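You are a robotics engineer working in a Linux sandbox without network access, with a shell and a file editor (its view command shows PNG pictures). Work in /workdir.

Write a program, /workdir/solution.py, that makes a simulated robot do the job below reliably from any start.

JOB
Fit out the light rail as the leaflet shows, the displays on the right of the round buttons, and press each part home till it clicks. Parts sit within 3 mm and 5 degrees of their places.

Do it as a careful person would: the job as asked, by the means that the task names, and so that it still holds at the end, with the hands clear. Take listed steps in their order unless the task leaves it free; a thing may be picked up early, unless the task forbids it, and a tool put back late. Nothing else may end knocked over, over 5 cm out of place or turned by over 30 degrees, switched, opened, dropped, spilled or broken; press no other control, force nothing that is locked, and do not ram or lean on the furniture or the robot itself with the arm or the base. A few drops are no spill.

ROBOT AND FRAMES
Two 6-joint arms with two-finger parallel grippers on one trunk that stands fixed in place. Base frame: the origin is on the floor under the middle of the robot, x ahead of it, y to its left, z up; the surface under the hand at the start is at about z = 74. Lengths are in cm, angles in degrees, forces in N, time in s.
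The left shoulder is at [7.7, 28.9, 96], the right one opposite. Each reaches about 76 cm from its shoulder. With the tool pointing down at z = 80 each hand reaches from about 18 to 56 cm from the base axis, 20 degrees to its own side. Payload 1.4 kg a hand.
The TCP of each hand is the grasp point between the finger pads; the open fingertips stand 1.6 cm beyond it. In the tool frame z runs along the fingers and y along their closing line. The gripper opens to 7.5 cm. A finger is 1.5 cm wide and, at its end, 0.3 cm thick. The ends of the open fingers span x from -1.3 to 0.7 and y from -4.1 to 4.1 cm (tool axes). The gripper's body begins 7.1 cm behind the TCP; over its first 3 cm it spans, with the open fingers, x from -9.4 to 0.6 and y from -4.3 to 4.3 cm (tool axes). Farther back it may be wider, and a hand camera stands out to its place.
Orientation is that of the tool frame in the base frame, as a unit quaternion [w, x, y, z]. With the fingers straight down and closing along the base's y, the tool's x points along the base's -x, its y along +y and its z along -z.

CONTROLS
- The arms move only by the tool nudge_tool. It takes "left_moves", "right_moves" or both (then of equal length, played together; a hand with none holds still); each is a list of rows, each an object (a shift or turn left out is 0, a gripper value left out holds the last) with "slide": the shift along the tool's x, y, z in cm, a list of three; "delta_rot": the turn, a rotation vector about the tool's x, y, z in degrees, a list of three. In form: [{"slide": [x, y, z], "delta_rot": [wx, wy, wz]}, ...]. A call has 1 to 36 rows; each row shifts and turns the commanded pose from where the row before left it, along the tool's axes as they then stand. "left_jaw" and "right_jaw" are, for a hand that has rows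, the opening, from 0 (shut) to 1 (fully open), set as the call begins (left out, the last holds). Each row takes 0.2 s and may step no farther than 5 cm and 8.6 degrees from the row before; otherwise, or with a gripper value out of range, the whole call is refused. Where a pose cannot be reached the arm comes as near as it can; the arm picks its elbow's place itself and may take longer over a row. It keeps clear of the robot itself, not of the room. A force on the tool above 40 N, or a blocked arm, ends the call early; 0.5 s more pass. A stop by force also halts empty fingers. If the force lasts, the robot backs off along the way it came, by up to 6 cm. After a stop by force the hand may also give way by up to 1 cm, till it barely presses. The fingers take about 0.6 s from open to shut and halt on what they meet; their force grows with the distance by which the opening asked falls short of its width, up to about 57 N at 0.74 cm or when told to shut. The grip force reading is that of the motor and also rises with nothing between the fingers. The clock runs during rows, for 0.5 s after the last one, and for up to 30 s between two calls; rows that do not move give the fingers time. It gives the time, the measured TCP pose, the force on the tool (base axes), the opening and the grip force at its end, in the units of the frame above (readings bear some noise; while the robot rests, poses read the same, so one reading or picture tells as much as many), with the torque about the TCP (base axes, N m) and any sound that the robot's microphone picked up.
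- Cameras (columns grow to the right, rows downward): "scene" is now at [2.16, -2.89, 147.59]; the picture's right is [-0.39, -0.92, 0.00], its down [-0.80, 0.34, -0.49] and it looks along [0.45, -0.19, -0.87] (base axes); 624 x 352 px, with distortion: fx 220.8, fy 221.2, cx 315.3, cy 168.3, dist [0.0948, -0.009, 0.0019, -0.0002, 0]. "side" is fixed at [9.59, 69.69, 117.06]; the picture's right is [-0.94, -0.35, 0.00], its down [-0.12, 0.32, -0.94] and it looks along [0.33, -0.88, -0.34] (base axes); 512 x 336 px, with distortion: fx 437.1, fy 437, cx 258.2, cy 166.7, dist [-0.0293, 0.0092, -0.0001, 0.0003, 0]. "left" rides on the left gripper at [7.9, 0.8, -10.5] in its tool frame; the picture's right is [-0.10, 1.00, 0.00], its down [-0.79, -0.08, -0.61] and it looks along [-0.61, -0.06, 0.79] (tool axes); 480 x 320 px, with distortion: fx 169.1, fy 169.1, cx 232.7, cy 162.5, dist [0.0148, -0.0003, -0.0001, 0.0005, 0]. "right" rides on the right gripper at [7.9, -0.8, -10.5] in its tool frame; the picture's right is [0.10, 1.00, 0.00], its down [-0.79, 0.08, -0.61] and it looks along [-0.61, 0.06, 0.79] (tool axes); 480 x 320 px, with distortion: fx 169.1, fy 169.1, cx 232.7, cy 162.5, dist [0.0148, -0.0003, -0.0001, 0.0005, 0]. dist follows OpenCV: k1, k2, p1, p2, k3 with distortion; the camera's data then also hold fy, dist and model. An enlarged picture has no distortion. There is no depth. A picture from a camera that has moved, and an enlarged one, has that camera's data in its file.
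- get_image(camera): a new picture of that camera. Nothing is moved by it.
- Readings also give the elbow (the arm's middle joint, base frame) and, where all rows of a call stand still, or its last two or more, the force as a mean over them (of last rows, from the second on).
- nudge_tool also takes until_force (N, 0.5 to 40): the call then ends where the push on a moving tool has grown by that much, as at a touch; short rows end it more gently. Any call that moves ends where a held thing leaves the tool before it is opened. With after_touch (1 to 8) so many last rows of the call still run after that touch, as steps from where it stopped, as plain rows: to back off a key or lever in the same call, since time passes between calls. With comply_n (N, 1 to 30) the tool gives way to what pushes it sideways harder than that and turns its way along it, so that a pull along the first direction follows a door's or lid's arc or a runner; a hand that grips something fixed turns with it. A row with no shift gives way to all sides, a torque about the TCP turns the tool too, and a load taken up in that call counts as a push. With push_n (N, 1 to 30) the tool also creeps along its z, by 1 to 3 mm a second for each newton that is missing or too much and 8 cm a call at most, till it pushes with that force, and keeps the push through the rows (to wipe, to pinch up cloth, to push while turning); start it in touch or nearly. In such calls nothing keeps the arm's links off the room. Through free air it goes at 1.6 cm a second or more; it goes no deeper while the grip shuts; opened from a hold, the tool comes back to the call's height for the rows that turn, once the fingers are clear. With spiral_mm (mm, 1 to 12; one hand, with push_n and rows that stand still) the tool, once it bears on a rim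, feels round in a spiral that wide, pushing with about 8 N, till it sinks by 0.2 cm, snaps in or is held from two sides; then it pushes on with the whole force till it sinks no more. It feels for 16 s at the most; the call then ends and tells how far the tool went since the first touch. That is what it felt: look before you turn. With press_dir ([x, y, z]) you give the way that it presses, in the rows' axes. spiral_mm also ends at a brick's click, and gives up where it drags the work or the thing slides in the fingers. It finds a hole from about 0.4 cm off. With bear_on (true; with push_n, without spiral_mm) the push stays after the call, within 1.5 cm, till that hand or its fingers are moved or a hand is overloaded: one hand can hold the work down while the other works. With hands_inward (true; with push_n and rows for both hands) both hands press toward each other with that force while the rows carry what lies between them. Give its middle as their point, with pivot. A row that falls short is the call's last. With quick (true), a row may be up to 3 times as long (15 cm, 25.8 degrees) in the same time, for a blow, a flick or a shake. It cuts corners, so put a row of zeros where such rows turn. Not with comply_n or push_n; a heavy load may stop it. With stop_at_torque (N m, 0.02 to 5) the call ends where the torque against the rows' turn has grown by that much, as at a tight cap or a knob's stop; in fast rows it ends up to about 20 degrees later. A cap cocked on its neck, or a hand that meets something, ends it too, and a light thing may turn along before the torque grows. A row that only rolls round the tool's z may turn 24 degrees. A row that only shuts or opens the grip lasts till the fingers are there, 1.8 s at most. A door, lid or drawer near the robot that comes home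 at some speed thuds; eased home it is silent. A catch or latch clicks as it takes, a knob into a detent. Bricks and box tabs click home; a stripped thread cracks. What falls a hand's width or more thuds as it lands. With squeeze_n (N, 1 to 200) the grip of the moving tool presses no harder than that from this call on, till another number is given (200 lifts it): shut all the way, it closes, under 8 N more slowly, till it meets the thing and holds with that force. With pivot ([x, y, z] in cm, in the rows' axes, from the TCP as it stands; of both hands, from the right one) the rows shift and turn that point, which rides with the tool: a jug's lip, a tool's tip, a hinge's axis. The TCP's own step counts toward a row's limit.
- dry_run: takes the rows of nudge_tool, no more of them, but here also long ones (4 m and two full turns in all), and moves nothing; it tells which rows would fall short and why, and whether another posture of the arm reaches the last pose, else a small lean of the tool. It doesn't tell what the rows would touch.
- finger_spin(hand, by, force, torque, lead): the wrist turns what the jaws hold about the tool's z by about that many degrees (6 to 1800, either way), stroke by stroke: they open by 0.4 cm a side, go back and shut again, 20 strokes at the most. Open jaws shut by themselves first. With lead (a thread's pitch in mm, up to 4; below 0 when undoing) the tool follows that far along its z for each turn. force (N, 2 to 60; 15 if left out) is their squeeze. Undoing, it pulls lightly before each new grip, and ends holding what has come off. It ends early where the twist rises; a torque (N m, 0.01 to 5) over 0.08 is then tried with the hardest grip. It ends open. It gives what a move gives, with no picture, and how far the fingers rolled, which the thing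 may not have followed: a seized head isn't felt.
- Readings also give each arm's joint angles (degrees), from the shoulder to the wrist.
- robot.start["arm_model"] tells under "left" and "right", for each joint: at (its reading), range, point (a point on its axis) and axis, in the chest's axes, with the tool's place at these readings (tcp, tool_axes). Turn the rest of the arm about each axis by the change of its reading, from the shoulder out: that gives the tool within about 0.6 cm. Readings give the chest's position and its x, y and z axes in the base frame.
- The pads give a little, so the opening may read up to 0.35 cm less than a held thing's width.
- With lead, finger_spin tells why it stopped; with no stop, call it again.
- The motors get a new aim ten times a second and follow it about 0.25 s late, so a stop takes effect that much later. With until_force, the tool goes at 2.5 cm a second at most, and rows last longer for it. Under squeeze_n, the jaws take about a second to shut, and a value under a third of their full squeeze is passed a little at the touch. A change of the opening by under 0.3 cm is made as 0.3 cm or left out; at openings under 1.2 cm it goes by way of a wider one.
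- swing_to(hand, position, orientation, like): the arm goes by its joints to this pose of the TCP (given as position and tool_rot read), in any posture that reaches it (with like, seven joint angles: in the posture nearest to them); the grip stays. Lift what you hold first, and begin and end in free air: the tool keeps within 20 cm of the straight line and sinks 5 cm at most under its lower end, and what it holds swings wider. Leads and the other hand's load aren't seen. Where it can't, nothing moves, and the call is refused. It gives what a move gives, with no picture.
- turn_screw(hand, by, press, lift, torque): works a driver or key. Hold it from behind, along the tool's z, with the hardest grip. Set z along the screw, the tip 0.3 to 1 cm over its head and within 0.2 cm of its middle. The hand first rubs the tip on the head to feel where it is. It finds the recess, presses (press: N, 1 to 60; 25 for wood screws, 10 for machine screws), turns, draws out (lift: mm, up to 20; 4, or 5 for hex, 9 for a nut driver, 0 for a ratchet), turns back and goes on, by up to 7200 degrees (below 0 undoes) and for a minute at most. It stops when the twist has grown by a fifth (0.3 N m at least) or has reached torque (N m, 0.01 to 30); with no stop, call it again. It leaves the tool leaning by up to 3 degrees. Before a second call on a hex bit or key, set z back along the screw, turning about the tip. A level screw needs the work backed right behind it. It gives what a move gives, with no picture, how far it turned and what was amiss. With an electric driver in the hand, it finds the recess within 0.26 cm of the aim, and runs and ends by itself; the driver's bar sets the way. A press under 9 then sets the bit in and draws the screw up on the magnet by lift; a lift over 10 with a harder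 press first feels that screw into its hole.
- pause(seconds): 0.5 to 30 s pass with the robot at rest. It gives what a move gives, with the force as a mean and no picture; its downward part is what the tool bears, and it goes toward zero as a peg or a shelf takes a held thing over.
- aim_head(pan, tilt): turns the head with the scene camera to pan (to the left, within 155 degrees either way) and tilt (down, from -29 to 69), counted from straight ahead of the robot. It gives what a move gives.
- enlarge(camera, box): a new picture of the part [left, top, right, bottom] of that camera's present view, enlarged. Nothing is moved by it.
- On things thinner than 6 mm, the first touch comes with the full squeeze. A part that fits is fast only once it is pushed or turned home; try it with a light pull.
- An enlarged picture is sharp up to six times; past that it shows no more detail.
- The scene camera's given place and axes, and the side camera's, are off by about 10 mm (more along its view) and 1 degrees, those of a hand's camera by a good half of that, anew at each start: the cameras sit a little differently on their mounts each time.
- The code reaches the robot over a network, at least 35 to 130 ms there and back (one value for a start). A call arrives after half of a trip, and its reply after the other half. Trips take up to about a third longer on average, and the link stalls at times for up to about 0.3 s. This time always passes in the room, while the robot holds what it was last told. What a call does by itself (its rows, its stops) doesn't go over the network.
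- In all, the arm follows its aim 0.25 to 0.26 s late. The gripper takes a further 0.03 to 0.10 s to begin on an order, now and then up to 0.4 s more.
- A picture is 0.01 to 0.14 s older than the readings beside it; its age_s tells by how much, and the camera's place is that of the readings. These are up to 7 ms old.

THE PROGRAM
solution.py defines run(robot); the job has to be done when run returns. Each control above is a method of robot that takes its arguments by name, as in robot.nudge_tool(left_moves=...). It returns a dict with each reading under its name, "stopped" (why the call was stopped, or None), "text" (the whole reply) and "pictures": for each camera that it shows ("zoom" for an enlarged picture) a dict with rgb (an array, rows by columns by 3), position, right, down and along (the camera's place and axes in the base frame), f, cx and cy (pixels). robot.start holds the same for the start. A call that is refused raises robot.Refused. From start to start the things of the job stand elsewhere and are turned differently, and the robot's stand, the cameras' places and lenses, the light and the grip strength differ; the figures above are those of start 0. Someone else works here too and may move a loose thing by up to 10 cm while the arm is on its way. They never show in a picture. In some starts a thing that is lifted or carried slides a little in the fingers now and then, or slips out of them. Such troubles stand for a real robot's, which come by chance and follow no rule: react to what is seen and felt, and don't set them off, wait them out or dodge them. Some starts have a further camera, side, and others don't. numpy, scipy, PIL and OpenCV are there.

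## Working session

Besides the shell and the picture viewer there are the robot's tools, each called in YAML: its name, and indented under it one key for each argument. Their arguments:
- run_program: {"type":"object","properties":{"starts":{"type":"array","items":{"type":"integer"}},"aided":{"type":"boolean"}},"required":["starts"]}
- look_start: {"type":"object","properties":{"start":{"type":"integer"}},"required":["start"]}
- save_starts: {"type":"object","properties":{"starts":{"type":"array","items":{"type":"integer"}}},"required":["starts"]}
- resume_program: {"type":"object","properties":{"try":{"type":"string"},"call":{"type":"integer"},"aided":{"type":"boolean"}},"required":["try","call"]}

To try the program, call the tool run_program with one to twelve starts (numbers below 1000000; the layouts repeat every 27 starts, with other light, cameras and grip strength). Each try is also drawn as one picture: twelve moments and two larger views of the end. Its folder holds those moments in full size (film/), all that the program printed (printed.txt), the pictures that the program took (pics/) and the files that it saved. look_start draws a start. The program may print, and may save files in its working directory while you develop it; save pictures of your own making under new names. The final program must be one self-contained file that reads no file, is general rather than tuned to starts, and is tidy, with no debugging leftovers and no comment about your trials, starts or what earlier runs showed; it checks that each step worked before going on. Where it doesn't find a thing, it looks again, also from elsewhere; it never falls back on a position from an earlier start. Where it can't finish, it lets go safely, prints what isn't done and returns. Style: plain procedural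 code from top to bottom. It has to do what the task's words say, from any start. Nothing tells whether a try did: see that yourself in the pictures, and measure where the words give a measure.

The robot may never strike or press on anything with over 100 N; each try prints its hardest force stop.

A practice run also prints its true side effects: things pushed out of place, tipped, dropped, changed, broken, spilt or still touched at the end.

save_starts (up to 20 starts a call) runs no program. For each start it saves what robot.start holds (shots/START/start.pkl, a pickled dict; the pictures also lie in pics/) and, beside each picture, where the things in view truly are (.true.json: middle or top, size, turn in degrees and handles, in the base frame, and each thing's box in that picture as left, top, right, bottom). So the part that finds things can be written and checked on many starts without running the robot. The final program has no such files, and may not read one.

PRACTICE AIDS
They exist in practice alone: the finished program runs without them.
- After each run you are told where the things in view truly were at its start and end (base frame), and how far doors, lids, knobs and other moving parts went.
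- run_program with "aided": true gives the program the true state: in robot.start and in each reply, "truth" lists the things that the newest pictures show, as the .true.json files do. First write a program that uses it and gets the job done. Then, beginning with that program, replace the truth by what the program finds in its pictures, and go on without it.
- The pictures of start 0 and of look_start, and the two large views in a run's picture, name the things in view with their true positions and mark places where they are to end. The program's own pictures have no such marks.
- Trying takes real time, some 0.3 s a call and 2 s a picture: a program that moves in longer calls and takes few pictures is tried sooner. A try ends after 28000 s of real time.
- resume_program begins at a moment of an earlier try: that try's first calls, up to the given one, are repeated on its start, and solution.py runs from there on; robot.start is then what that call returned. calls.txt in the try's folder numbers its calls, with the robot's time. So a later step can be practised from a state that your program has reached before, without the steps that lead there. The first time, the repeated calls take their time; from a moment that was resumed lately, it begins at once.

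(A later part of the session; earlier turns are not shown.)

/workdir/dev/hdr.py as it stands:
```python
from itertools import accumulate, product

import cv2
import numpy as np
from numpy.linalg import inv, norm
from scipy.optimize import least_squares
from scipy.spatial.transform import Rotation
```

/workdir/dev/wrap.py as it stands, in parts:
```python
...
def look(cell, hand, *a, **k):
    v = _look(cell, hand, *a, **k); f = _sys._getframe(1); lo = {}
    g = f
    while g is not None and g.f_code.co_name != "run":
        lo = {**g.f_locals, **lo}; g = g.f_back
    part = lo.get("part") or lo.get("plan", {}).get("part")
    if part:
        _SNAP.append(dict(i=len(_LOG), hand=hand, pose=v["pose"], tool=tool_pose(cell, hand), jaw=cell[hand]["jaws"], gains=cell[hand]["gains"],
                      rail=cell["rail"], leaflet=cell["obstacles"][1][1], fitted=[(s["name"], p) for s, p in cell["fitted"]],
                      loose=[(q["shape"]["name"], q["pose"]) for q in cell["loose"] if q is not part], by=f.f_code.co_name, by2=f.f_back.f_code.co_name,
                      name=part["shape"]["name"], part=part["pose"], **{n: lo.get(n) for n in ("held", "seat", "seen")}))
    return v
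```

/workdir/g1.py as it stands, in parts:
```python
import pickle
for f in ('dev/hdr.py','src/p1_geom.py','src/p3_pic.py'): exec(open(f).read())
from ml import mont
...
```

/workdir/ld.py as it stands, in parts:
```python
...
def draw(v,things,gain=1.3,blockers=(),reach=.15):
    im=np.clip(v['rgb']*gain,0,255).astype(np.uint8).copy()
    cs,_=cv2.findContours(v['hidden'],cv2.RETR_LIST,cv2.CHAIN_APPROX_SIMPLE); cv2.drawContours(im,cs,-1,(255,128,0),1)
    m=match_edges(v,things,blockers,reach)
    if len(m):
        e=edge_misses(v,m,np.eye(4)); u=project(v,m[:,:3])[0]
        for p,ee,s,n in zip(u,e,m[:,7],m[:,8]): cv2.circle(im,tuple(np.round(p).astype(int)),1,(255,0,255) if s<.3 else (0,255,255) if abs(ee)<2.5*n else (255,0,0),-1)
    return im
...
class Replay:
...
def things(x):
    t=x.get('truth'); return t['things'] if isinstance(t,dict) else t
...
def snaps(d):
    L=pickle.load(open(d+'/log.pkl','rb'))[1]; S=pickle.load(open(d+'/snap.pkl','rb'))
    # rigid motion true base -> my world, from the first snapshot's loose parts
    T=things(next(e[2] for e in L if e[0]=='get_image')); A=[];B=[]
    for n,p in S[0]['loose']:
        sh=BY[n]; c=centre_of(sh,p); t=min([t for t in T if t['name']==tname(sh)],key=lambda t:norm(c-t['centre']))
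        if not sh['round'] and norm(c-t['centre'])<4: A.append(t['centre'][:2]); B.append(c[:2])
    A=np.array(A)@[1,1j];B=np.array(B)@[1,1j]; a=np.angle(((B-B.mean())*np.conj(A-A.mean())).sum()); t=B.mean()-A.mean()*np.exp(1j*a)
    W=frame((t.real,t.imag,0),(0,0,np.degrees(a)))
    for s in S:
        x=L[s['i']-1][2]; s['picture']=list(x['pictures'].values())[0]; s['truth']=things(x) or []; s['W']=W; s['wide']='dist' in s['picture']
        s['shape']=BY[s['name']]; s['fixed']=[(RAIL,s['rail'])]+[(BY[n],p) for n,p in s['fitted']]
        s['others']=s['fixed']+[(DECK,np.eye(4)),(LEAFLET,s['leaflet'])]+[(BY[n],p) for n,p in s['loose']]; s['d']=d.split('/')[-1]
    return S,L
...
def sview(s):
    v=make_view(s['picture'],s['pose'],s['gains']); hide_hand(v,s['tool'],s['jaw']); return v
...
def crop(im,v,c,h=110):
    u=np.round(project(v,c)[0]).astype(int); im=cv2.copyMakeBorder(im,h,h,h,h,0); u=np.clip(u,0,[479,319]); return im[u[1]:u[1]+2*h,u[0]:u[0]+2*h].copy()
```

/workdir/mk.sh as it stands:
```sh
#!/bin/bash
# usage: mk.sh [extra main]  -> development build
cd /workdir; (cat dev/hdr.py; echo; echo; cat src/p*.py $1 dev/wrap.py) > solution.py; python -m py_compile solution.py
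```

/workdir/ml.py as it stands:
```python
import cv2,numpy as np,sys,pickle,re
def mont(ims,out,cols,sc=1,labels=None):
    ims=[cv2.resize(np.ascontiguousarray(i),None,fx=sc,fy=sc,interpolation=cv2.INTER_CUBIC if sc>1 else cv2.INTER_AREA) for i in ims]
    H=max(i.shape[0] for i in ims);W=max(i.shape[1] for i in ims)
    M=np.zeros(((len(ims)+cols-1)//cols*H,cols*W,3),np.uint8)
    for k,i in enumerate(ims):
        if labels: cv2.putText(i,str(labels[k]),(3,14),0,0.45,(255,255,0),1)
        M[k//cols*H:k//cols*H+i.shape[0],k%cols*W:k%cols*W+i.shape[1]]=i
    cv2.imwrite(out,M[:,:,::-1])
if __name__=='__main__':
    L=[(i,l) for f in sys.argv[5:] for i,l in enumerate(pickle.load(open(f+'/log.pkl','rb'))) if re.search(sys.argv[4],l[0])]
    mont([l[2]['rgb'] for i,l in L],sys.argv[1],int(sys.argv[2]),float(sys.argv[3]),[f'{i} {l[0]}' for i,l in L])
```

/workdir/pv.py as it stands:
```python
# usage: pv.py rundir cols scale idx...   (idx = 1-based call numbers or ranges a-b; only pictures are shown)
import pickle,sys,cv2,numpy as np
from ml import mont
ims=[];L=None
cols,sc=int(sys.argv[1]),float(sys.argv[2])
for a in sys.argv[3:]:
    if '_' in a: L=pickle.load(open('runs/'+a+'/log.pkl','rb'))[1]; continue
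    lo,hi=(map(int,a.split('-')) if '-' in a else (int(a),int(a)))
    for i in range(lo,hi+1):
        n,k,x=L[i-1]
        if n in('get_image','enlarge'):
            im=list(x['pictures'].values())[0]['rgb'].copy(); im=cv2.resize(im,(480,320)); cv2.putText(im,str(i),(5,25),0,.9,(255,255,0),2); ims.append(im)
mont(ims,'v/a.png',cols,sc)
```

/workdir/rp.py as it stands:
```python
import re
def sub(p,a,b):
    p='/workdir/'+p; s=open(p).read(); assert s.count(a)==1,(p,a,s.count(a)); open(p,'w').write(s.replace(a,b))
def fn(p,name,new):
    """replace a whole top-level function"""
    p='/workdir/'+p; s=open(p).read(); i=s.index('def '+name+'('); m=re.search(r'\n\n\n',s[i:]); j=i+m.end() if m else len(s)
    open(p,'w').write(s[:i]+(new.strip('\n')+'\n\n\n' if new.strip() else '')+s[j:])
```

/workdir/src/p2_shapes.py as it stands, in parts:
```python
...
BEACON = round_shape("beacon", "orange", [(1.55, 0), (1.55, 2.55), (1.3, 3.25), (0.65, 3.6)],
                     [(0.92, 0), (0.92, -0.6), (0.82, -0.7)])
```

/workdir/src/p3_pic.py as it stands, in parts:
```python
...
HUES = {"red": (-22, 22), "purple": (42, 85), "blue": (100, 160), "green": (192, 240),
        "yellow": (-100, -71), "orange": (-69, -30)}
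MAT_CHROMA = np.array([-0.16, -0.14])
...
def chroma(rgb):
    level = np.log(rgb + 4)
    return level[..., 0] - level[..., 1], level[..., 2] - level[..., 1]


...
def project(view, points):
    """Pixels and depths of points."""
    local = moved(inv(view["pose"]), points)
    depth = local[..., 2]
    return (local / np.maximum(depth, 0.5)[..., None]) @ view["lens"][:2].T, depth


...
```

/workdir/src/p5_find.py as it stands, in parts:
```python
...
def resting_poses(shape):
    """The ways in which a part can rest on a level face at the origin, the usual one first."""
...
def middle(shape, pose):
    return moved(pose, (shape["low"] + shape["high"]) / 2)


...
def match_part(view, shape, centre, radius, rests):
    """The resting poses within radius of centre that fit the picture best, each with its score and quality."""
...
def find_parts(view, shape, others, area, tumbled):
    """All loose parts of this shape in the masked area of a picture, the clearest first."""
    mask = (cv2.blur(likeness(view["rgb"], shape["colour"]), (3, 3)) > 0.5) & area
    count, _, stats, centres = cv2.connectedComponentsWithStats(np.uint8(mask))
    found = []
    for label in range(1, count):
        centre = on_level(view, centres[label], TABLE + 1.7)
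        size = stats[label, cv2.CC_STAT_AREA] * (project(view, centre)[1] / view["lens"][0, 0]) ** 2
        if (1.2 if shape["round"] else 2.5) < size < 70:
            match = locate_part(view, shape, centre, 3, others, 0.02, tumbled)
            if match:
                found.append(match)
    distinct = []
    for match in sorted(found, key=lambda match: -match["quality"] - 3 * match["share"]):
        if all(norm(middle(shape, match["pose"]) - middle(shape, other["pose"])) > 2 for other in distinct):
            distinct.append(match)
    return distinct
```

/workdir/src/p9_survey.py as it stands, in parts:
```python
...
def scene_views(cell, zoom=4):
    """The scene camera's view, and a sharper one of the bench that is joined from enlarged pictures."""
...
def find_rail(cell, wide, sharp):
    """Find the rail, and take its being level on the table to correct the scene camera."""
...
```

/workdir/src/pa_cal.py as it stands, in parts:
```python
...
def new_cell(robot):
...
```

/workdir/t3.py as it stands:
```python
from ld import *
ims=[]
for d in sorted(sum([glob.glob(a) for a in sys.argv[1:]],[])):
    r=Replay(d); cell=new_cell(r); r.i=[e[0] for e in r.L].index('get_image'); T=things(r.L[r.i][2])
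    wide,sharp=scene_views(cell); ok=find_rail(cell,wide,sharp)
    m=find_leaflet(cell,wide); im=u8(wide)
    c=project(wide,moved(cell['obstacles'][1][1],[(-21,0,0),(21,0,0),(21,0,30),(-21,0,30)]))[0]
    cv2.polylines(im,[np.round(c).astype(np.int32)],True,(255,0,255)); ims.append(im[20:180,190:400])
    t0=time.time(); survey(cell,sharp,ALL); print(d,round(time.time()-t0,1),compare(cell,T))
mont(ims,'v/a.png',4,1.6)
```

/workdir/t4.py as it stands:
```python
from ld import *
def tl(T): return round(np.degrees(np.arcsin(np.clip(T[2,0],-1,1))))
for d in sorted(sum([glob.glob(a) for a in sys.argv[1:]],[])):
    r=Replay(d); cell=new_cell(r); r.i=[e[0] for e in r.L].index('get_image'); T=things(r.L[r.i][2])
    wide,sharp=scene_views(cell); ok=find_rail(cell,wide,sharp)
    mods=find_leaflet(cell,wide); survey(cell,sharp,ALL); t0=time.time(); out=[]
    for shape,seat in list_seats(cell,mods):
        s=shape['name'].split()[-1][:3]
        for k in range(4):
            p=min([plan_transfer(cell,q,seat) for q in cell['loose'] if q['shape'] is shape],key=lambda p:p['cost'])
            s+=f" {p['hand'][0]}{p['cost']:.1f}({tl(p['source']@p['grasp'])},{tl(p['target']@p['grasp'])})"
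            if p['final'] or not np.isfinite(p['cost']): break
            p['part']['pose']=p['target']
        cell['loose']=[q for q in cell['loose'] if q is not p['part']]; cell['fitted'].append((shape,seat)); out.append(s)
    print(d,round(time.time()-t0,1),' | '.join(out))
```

View /workdir/v/a.png

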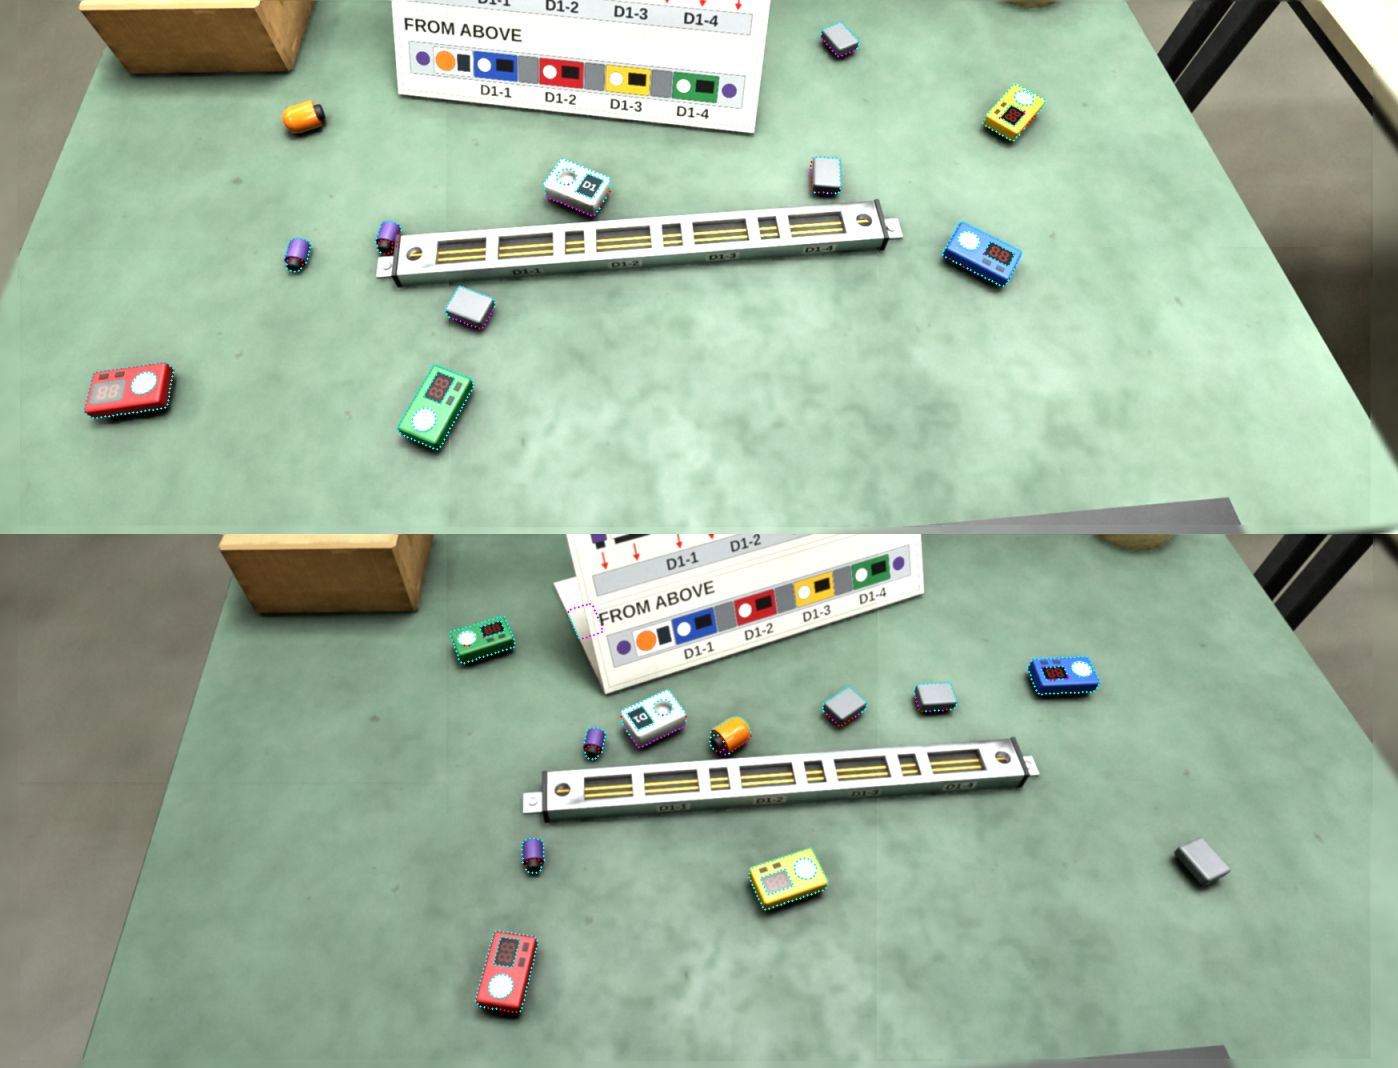

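```bash
cd /workdir && cat > /tmp/a.py <<'E'
from ld import *
d='runs/007_start11'
r=Replay(d); cell=new_cell(r); r.i=[e[0] for e in r.L].index('get_image'); T=things(r.L[r.i][2])
wide,sharp=scene_views(cell); ok=find_rail(cell,wide,sharp)
t=[t for t in T if t['name']=='beacon'][0]; c=np.array(t['centre']); u=project(sharp,c)[0].round().astype(int)
P=sharp['rgb'][u[1]-20:u[1]+21:4,u[0]-24:u[0]+25:8]
red,blue=chroma(P); print(np.degrees(np.arctan2(blue,red)).round()); print(P[:,3].round())
for m in match_part(sharp,BEACON,c,3,resting_poses(BEACON)[:1]): print(m['score'],m['quality'])
E
cp /tmp/a.py a_.py; python a_.py
```

```text
[[-138. -137. -133.  -76.  -69. -136. -137.]
 [-138. -101.  -71.  -73.  -70. -123. -137.]
 [-113.  -73.  -70.  -71.  -69.  -40. -137.]
 [ -69.  -71.  -71.  -69.  -67.  -46. -138.]
 [ -70.  -72.  -71.  -71.  -63.  -43. -129.]
 [ -67.  -69.  -70.  -65.  -58.  -58. -102.]
 [ -66.  -66.  -67.  -66.  -66.  -63. -123.]
 [ -59.  -67.  -66.  -66.  -65.  -63. -116.]
 [ -97.  -64.  -64.  -64.  -63.  -67. -130.]
 [-138.  -60.  -65.  -60.  -80. -128. -136.]
 [-137. -128.  -69. -129. -132. -133. -136.]]
[[179. 159.  99.]
 [261. 182.  55.]
 [265. 204.  97.]
 [264. 193.  84.]
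 [253. 159.  41.]
 [245. 153.  53.]
 [215. 113.  25.]
 [162.  75.  11.]
 [ 93.  42.   6.]
 [ 53.  39.  23.]
 [  4.   5.   4.]]
709.5732421875 0.300277123053555
529.26171875 0.153348017803107
```

```bash
cd /workdir && python - <<'E'
from rp import *
sub('src/p3_pic.py','"orange": (-69, -30)','"orange": (-77, -30)')
sub('src/p5_find.py','key=lambda match: -match["quality"] - 3 * match["share"]','key=lambda match: -match["quality"] - match["share"]')
E
(OMP_NUM_THREADS=1 python t3.py 'runs/007_*' > o1.txt 2>&1 &) ; OMP_NUM_THREADS=1 python t4.py 'runs/007_*'; cat o1.txt
```

```text
runs/007_start11 8.2 cov l0.6(-10,-10) | cov r0.3(-5,-5) | cov linf(0,0) | ter l10.6(0,0) r8.1(35,-55) | ter l8.1(0,-15) l3.4(-45,45) | mod r2.5(0,0) l0.0(0,0) | mod l0.7(-15,-15) | mod r2.1(-25,-25) | mod l2.5(0,0) r0.0(0,0) | con r3.5(-30,-30) l0.0(0,0) | bea l8.5(-40,5) l3.4(-45,45)
runs/007_start12 10.3 cov r1.9(-20,-20) | cov r4.1(-40,-40) r0.3(-10,-10) | cov r6.0(-50,-50) r0.0(0,0) | ter l5.9(0,0) r3.4(-45,45) | ter l5.9(0,0) l3.4(-45,45) | mod r5.1(-25,-25) l0.1(-5,-5) | mod l1.4(-20,-20) | mod r2.2(15,15) | mod l2.7(-15,-15) r0.0(0,0) | con l5.1(-35,-35) l0.0(0,0) | bea r5.9(0,0) l3.4(-45,45)
runs/007_start3 6.0 cov r0.0(0,0) | cov r0.1(5,5) | cov linf(0,0) | ter l6.4(5,5) r3.4(-45,45) | ter l9.4(-5,-5) l4.5(-40,50) | mod r3.6(-35,-35) r0.0(0,0) | mod l5.3(-30,-30) r0.0(0,0) | mod r0.0(0,0) | mod l2.5(0,0) r0.0(0,0) | con l0.1(-5,-5) | bea l3.4(-45,45)
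runs/007_start5 7.8 cov l2.9(-30,-30) | cov r3.0(-30,-30) | cov r6.8(-45,-45) r0.0(0,0) | ter r4.2(-45,45) | ter l6.0(-10,-10) l3.4(-45,45) | mod r2.1(-25,-25) | mod l3.6(-30,-30) r0.3(-10,-10) | mod r2.1(-10,-10) | mod l2.5(0,0) r0.0(0,0) | con r5.0(-25,-25) l0.0(0,0) | bea l3.4(-45,45)
runs/007_start6 4.7 cov r0.0(0,0) | cov r0.0(0,0) | cov r0.2(-5,-5) | ter l6.0(-5,-5) r3.4(-45,45) | ter r6.7(-30,-30) l3.4(-45,45) | mod r3.3(25,25) | mod r0.0(0,0) | mod r0.0(0,0) | mod l6.5(-50,-50) r0.0(0,0) | con l4.1(-35,-35) l0.4(-10,-10) | bea r6.6(-5,-5) l3.4(-45,45)
runs/007_start7 7.2 cov r1.8(-25,-25) | cov r0.7(-15,-15) | cov r2.7(-30,-30) | ter l9.6(-35,-35) r3.4(-45,45) | ter linf(-90,0) | mod r4.7(-15,-15) l2.0(15,15) | mod l4.1(0,0) r1.6(15,15) | mod r0.0(5,5) | mod r6.6(-35,-35) r0.0(0,0) | con linf(0,0) | bea r7.3(35,35) l3.4(-45,45)
runs/007_start8 4.1 cov r1.2(-20,-20) | cov r0.3(0,0) | cov r1.2(-20,-20) | ter l8.2(-25,5) r3.4(-45,45) | ter linf(-90,0) | mod l1.8(-25,-25) | mod l2.8(0,0) r0.3(-10,-10) | mod r0.0(0,0) | mod l4.1(-40,-40) r0.0(0,0) | con l2.4(-15,-15) | bea l4.7(-35,55)
runs/007_start9 5.6 cov r0.4(-10,-10) | cov r0.0(0,0) | cov r0.0(0,0) | ter r3.8(-45,45) | ter r7.4(-30,-30) l3.4(-45,45) | mod r2.9(-10,-10) l0.1(-5,-5) | mod l3.7(-35,-35) r0.1(-5,-5) | mod r0.3(-5,-5) | mod l2.5(0,0) r0.0(0,0) | con r4.3(-45,-45) l0.0(0,0) | bea l5.9(0,0) l3.4(-45,45)
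runs/007_start11 6.5 (11, array([ 0.,  0., -0.]), [])
runs/007_start12 6.7 (11, array([ 1.6, -0.5, -0. ]), [])
runs/007_start3 9.9 (11, array([ 0.9, -1.2, -0. ]), ['end terminator [-0.1 -0.   0.1] yaw 90 tilt -0 q 0.63 s 0.88'])
runs/007_start5 8.0 (11, array([ 0.9,  1.7, -0. ]), [])
runs/007_start6 8.4 (11, array([-0.7,  0.2, -0. ]), [])
runs/007_start7 7.3 (11, array([ 0.8, -0.3, -0. ]), ['end terminator [0.8 0.3 0.1] yaw 85 tilt 0 q 0.74 s 0.85'])
runs/007_start8 8.4 (11, array([-1.1, -0.3, -0. ]), [])
runs/007_start9 6.5 (11, array([-0.4, -0.1, -0. ]), [])
```

```bash
cd /workdir && ./mk.sh
```

```text
(no output)
```

run_program:
  starts: [5,9,6,3]
  aided: true

```text
start 5: the program ran to its end; ended at 1098 s after 657 calls; force stops 0; side effects: none; picture: runs/009_start5/film.png
truly, at the start (base frame, cm): end terminator middle [56.1, 36.9, 75.0], turned -52.0 degrees; zone controller middle [61.2, -23.8, 75.6], turned 105.0 degrees; light module middle [52.4, -37.6, 75.3], turned 155.0 degrees; blank cover middle [70.7, -36.3, 75.1], turned 21.0 degrees; light module middle [60.8, 15.4, 75.3], turned 113.0 degrees; blank cover middle [61.3, -10.7, 75.1], turned -134.0 degrees; light module middle [51.7, -52.1, 75.3], turned 23.0 degrees; blank cover middle [25.4, -27.8, 75.1], turned -92.0 degrees; light module middle [39.5, 17.7, 75.3], turned 47.0 degrees; end terminator middle [43.5, -0.5, 75.0], turned 146.0 degrees; beacon middle [48.3, 23.5, 75.5], turned 89.0 degrees
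truly, at the end (base frame, cm): end terminator middle [48.0, 15.4, 77.1], turned 173.0 degrees; zone controller middle [48.0, 10.8, 77.2], turned -90.0 degrees; light module middle [48.0, 4.3, 76.9], turned -90.0 degrees; blank cover middle [48.0, -10.6, 76.7], turned 90.0 degrees; light module middle [48.0, -5.6, 77.0], turned -90.0 degrees; blank cover middle [48.0, -20.5, 76.8], turned 89.0 degrees; light module middle [48.0, -15.5, 77.0], turned -90.0 degrees; blank cover middle [48.0, -0.7, 76.7], turned -90.0 degrees; light module middle [48.0, -25.5, 77.0], turned -90.0 degrees; end terminator middle [48.0, -30.4, 77.1], turned -114.0 degrees; beacon middle [48.0, 12.0, 80.3], turned 89.0 degrees

start 9: the program ran to its end; ended at 2107 s after 1270 calls; force stops 0; side effects: none; picture: runs/009_start9/film.png
truly, at the start (base frame, cm): end terminator middle [55.4, 2.5, 75.0], turned -116.0 degrees; zone controller middle [63.1, -5.6, 75.6], turned 69.0 degrees; light module middle [54.4, -15.3, 75.3], turned 62.0 degrees; blank cover middle [49.3, -48.4, 75.1], turned 45.0 degrees; light module middle [62.1, 34.7, 75.3], turned -113.0 degrees; blank cover middle [33.6, -38.9, 75.1], turned -24.0 degrees; light module middle [56.1, -34.6, 75.3], turned 112.0 degrees; blank cover middle [31.3, -17.9, 75.1], turned 68.0 degrees; light module middle [53.7, 21.4, 75.3], turned 83.0 degrees; end terminator middle [38.9, 13.1, 75.0], turned -170.0 degrees; beacon middle [38.3, 23.1, 75.5], turned -32.0 degrees
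truly, at the end (base frame, cm): end terminator middle [48.0, 15.4, 77.1], turned -112.0 degrees; zone controller middle [48.0, 10.8, 77.2], turned -90.0 degrees; light module middle [48.0, 4.3, 76.9], turned -90.0 degrees; blank cover middle [48.2, -0.7, 77.2], turned 90.0 degrees; light module middle [48.0, -5.6, 76.9], turned -90.0 degrees; blank cover middle [48.2, -20.5, 77.2], turned -90.0 degrees; light module middle [48.0, -15.5, 76.9], turned -89.0 degrees; blank cover middle [30.2, -19.1, 75.3], turned 69.0 degrees; light module middle [48.0, -25.5, 77.0], turned -91.0 degrees; end terminator middle [48.0, -30.4, 77.1], turned -119.0 degrees; beacon middle [48.0, 12.0, 80.3], turned 116.0 degrees

start 6: the program ran to its end; ended at 965 s after 553 calls; force stops 1, the hardest at 40 N; side effects: none; picture: runs/009_start6/film.png
truly, at the start (base frame, cm): end terminator middle [41.5, 8.5, 75.0], turned 3.0 degrees; zone controller middle [56.4, -4.5, 75.6], turned 115.0 degrees; light module middle [58.7, -51.1, 75.3], turned 88.0 degrees; blank cover middle [35.2, -56.2, 75.1], turned -72.0 degrees; light module middle [29.9, 10.6, 75.3], turned -13.0 degrees; blank cover middle [57.1, -36.1, 75.1], turned 180.0 degrees; light module middle [36.6, -15.9, 75.3], turned 105.0 degrees; blank cover middle [56.7, -25.7, 75.1], turned -148.0 degrees; light module middle [69.7, 14.5, 75.3], turned -71.0 degrees; end terminator middle [54.3, 2.1, 75.0], turned -13.0 degrees; beacon middle [53.8, -12.5, 75.5], turned -58.0 degrees
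truly, at the end (base frame, cm): end terminator middle [48.0, -40.4, 77.1], turned -147.0 degrees; zone controller middle [48.0, 0.8, 77.2], turned -90.0 degrees; light module middle [48.0, -5.7, 76.9], turned -90.0 degrees; blank cover middle [48.0, -10.7, 76.7], turned -90.0 degrees; light module middle [48.0, -15.6, 77.0], turned -90.0 degrees; blank cover middle [48.0, -20.6, 76.7], turned -90.0 degrees; light module middle [48.0, -25.6, 77.0], turned -90.0 degrees; blank cover middle [48.0, -30.5, 76.7], turned 91.0 degrees; light module middle [48.0, -35.5, 77.0], turned -91.0 degrees; end terminator middle [48.0, 5.4, 77.1], turned 139.0 degrees; beacon middle [48.0, 2.0, 80.3], turned 87.0 degrees

start 3: the program ran to its end; ended at 1507 s after 797 calls; force stops 3, the hardest at 49 N; side effects: none; picture: runs/009_start3/film.png
truly, at the start (base frame, cm): end terminator middle [39.6, 21.8, 75.0], turned 124.0 degrees; zone controller middle [33.6, 13.0, 75.6], turned 62.0 degrees; light module middle [62.8, -46.4, 75.3], turned -16.0 degrees; blank cover middle [29.4, -22.5, 75.1], turned 58.0 degrees; light module middle [60.3, 8.9, 75.3], turned 80.0 degrees; blank cover middle [73.9, -44.7, 75.1], turned -5.0 degrees; light module middle [31.9, -13.0, 75.3], turned -155.0 degrees; blank cover middle [50.3, -9.1, 75.1], turned -157.0 degrees; light module middle [46.9, 16.3, 75.3], turned -70.0 degrees; end terminator middle [47.1, 7.2, 75.0], turned 78.0 degrees; beacon middle [53.6, 18.1, 75.5], turned 112.0 degrees
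truly, at the end (base frame, cm): end terminator middle [43.0, -40.4, 77.1], turned -179.0 degrees; zone controller middle [43.0, 0.8, 77.2], turned -89.0 degrees; light module middle [43.0, -5.7, 77.0], turned -90.0 degrees; blank cover middle [43.0, -20.6, 76.7], turned 91.0 degrees; light module middle [43.0, -15.6, 76.9], turned -90.0 degrees; blank cover middle [64.4, -41.7, 75.5], turned -5.0 degrees; light module middle [43.0, -25.5, 76.9], turned -91.0 degrees; blank cover middle [43.0, -10.7, 76.7], turned -90.0 degrees; light module middle [43.0, -35.5, 76.9], turned -90.0 degrees; end terminator middle [43.0, 5.4, 77.1], turned -149.0 degrees; beacon middle [43.0, 2.0, 80.3], turned 62.0 degrees
```

```bash
cd /workdir; cut -c1-150 runs/009_start5/out.txt | sed -n 15,110p; tail -2 runs/009_start*/out.txt | cut -c1-150
```

```text
[50]   seen [ 0.66  0.34 -0.43  0.03  0.    0.58] 0.71 0.67
[50] blank cover right 2.53 True [-25, -25] [62.38 -8.07] [48.54  0.91]
[52]   check [0. 0. 0. 0. 0. 0.] 0.00
[57]   seen [  3.3   -9.32   0.56  -0.05  -0.01 -42.72] 0.09 0.76
[57] blank cover left inf True [0, 0] [ 71.53 -11.82] [48.54  0.91]
[57]   drag [-0.98 -0.17  0.  ] 1.62 (array([  12.29,   83.51,   25.34,   36.19,    1.82, -102.4 ]), np.float64(5.262304850703572))
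[69]   seen [ 0.01 -0.04 -1.23  0.01  0.01 -1.18] 0.73 0.75
[69] blank cover right 3.18 False [20, 20] [ 26.57 -26.64] [30.  0.]
[71]   check [ 0.09  0.1  -0.13 -0.   -0.    0.27] 0.91
[74]   at [ 0.08  0.12  0.05 -0.07 -0.17 -0.05] [0.1, -0.8, 0.9]
[75]   shut 2.92
[78]   held [-0.15  0.   -0.08 -0.01 -0.17  0.01] 0.52 17
[78]   slid [ 0.26  0.02 -0.93 -0.13  0.21  0.09] 0.97 35
[80]   held [ 0.02  0.   -0.01 -0.   -0.03  0.01] 0.92 33
[82]   down [ 0.03  0.29 -0.16  0.03 -0.08 -0.06] [-0.9, 0.9, 1.9]
[87]   seen [ 0.09 -0.33 -1.34  0.01  0.03 -0.87] 0.74 0.80
[87] blank cover right 0.35 True [-10, -10] [29.8   0.27] [48.54  0.91]
[89]   check [-0.11  0.24  0.23  0.01 -0.01  0.04] 0.74
[92]   at [-0.12 -0.03 -0.03  0.13 -0.05 -0.12] [-0.9, -1.7, 0.9]
[93]   shut 2.92
[96]   held [-0.24 -0.01 -0.23  0.11 -0.42 -0.16] 0.41 17
[96]   slid [ 0.37  0.03 -0.9   0.08 -0.59  0.01] 0.76 35
[99]   held [ 0.01  0.   -0.01  0.02  0.05 -0.  ] 1.00 46
[99]   rail [-0.09  0.38  0.18 -0.11  0.21 -0.14] 1.00 616 off [-0.14 -0.86  6.38  0.35  0.2   0.58]
[102]   held [ 0.01  0.   -0.01  0.02  0.   -0.02] 0.91 42
[102]   rail [-0.13  0.37  0.16 -0.08  0.18 -0.16] 1.00 565 off [-0.13  0.1   2.51  0.11 -0.03  0.08]
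[105]   held [ 0.02  0.   -0.02  0.01 -0.01  0.01] 0.76 34
[105]   rail [-0.13  0.4   0.24 -0.03  0.22 -0.17] 0.98 508 off [ 0.21 -0.19  0.95 -0.76 -0.62 -0.24]
[108]   held [ 0.01  0.   -0.01  0.01 -0.01 -0.  ] 0.76 34
[108]   rail [-0.14  0.39  0.28  0.02  0.24 -0.16] 0.99 514 off [ 0.13 -0.02  1.07 -0.1  -0.13 -0.25]
[111]   held [ 0.    0.   -0.01  0.01  0.01  0.  ] 0.80 36
[111]   rail [-0.19  0.29  0.2   0.06  0.2  -0.09] 0.99 530 off [-0.03  0.24  1.44  0.35  0.23 -0.05]
[112]   pushed 16 [-0.02  0.26  0.43  0.36  0.18  0.  ] [0.9, 0.7, 16.2]  173.7
[113]   pushed 26 [-0.23 -0.02  0.57  2.3   0.5   0.54] [-1.2, -2.5, 6.4]  190.4 /  [-0.09, 0.0, 0.02]
[114]   pushed 30 [-0.05 -0.28 -0.08  1.84 -0.17  0.59] [-1.3, -2.9, 28.3]  192.7
[116]   held [ 0.    0.   -0.    0.01  0.02  0.01] 0.80 36
[116]   rail [-0.31  0.3   0.24  0.06  0.48 -0.45] 0.07 31 off [ 0.04 -0.32 -0.14  1.79 -0.42  0.92]
[124] SOUND snap
[124]   pressed 22 [-0.1   0.11 -0.27] [-1.6, -5.4, 19.1]
[126] DONE blank cover True
[129]   seen [ 0.17 -0.08 -0.17 -0.03  0.    0.1 ] 0.72 0.61
[129] blank cover right 4.81 False [-45, -45] [ 72.47 -34.18] [30.  0.]
[131]   check [-0.01 -0.13 -0.04 -0.   -0.    0.08] 0.23
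[134]   seen [ 0.13  0.28  0.09 -0.    0.01  0.32] 0.69 0.67
[134] blank cover right 4.78 False [-45, -45] [ 72.48 -33.87] [30.  0.]
[136]   check [ 0.07 -0.26  0.45 -0.02 -0.02  0.54] 0.38
[139]   at [-0.14  0.03  0.13  0.1  -0.   -0.17] [-4.1, 0.3, 0.7]
[140]   shut 3.93
[143]   held [-0.05 -0.    0.06  0.21  0.84 -0.32] 0.46 32
[143]   slid [-0.47  0.02 -0.56  0.04 -0.38 -0.13] 0.69 41
[145]   held [ 0.02  0.   -0.04  0.02 -0.25 -0.02] 0.74 45
[147]   down [ 0.13  0.17 -0.21  0.54 -0.34 -0.28] [-2.0, -0.9, 4.2]
[152]   seen [ 0.15  0.23 -0.77  0.02  0.   -0.21] 0.72 0.66
[152] blank cover right 0.00 True [0, 0] [29.72  0.01] [48.78 -8.99]
[154]   check [-0.14  0.26  0.02  0.01 -0.02  0.47] 0.67
[159]   at [ 0.08  0.07 -0.09 -0.05 -0.16 -0.24] [-0.4, 0.4, -0.8]
[160]   shut 3.90
[163]   held [ 0.08  0.01 -0.43  0.02 -0.7  -0.04] 0.83 40
[166]   held [ 0.02  0.   -0.    0.   -0.02 -0.  ] 0.84 41
[166]   rail [ 0.16 -0.09 -0.03 -0.26 -0.07  0.05] 0.94 323 off [ 0.13 -0.13  6.82 -0.34 -0.49  0.53]
[169]   held [ 0.01  0.   -0.01 -0.   -0.02  0.01] 0.85 41
[169]   rail [ 0.09 -0.15 -0.02 -0.26 -0.07  0.03] 0.91 268 off [-0.11  0.19  2.27  0.36  0.03  0.05]
[172]   held [ 0.01  0.   -0.01  0.   -0.02 -0.  ] 0.85 41
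[172]   rail [ 0.03 -0.19  0.03 -0.27 -0.14 -0.03] 0.92 273 off [-0.   -0.02  1.29  0.34  0.07  0.04]
[173]   pushed 16 [ 0.01  0.    0.09  0.18  0.53 -0.04] [-1.6, 3.8, 18.2]  277.6
[174]   pushed 26 [-0.04 -0.02  0.24  0.45 -1.11 -0.79] [-4.0, 0.7, 7.0]  294.4 /  [0.01, -0.05, 0.02]
[175]   pushed 30 [-0.25  0.18 -0.31  0.87  0.09 -0.95] [-7.6, 4.4, 29.2]  296.6
[177]   held [-0.03  0.   -0.04  0.   -0.03  0.  ] 0.52 25
[177]   slid [  0.22   0.01  -0.24   0.03 -11.77   0.03] 0.80 41
[177]   rail [-0.35 -0.06 -0.49 -0.33 -0.1  -0.22] 0.83 242 off [  0.14  -0.02   0.42   0.95 -11.78  -0.96]
[185] SOUND snap
[185]   pressed 22 [-0.13 -0.01  0.43] [0.5, -4.3, 22.8]
[187] DONE blank cover True
[200] SURVEY []
[203]   seen [ 0.79  0.18 -0.77  0.02 -0.01 -0.1 ] 0.86 0.82
[203] blank cover right 3.76 False [-35, -35] [62.57 -1.08] [30.  0.]
[205]   check [-0.04  0.1   0.1   0.   -0.    0.21] 0.10
[208]   seen [ 0.31  0.1   0.07 -0.02 -0.01  0.7 ] 0.85 0.93
[208] blank cover right 3.59 False [-35, -35] [62.71 -0.78] [30.  0.]
[210]   check [ 0.01 -0.04 -0.02  0.   -0.    0.14] 0.13
[214]   at [ 0.19 -0.02  0.1  -0.11 -0.82 -0.04] [-1.2, -1.9, 4.2]
[215]   shut 3.90
[218]   held [-0.02  0.   -0.01  0.03  0.01 -0.06] 0.25 17
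[218]   slid [-0.03  0.02 -1.11  0.08 -2.92 -0.12] 0.88 57
[220]   held [0.01 0.   0.   0.   0.11 0.01] 0.69 45
[220]   slid [ 0.24  0.02 -0.38  0.04  5.89  0.07] 0.77 50
[222]   down [-0.06 -0.1  -0.3  -0.05 -0.11  0.09] [-0.4, -0.7, 1.4]
[227]   seen [-0.42 -0.15 -0.72  0.03 -0.    1.67] 0.71 0.62
[227] blank cover right 0.00 True [0, 0] [30.34 -0.29] [ 49.02 -18.88]
[229]   check [-0.07  0.04 -0.12  0.01 -0.01  0.03] 0.63
[232]   at [-0.15 -0.03 -0.07 -0.14 -0.04  0.02] [-1.0, -0.2, 0.6]
[233]   shut 3.90
[236]   held [ 0.04  0.01 -0.5  -0.04 -0.95  0.03] 0.90 38
[240]   held [ 0.01  0.   -0.01  0.   -0.02 -0.  ] 0.98 42
[240]   rail [ 0.02  0.06  0.14 -0.06  0.01  0.01] 0.99 236 off [-0.1  -0.29  6.58 -0.   -0.1  -0.05]
[243]   held [ 0.02  0.   -0.01  0.01 -0.04 -0.01] 0.95 41tail: option used in invalid context -- 2
```

View /workdir/runs/009_start5/film.png

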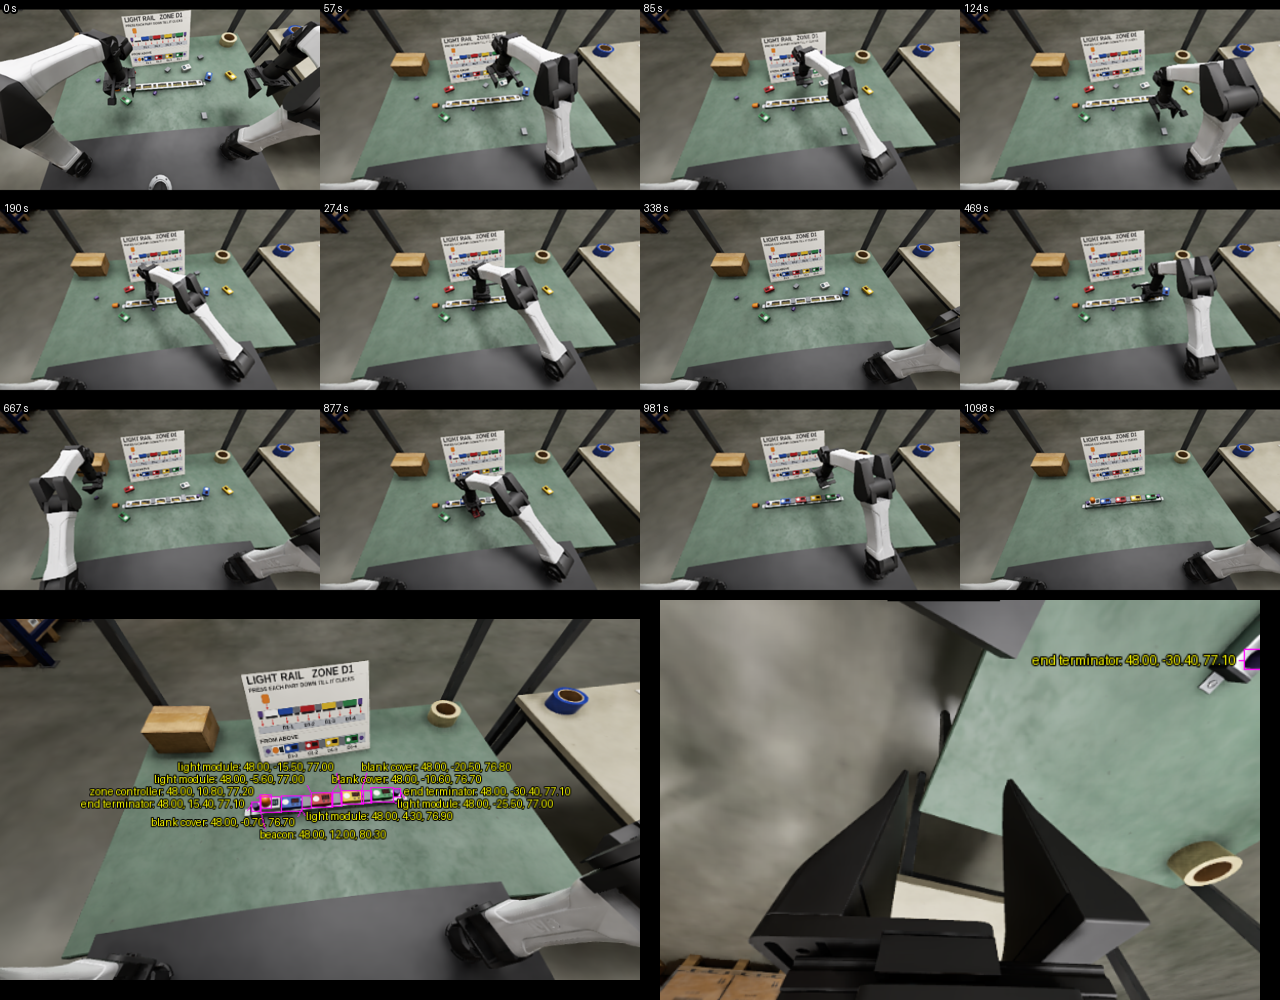

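```bash
cd /workdir && cat > ov.py <<'E'
# ov.py cols scale run idx... : overlay of the believed pose on logged hand pictures
from ld import *
ims=[]
for a in sys.argv[3:]:
    if '_' in a: S,L=snaps('runs/'+a); continue
    k=[i for i,s in enumerate(S) if s['i']==int(a)][0]; s=S[k]; v=sview(s)
    p=s['tool']@s['held'] if s.get('held') is not None else s['part']
    im=draw(v,[(s['shape'],p)],1.5); im=crop(im,v,middle(s['shape'],p),110); cv2.putText(im,a,(3,15),0,.5,(255,255,0),1); ims.append(im)
mont(ims,'v/a.png',int(sys.argv[1]),float(sys.argv[2]))
E
python - <<'E'
from rp import *
sub('dev/wrap.py','**{n: lo.get(n) for n in ("held", "seat", "seen")}','**{n: lo.get("plan", {}).get(n) for n in ("held", "target", "seen", "source", "grasp")}')
E
python pv.py 4 .8 009_start5 50 52 57 69 71 78 87 89 96 105 131 143 205 218 177 227
```

```text
(no output)
```

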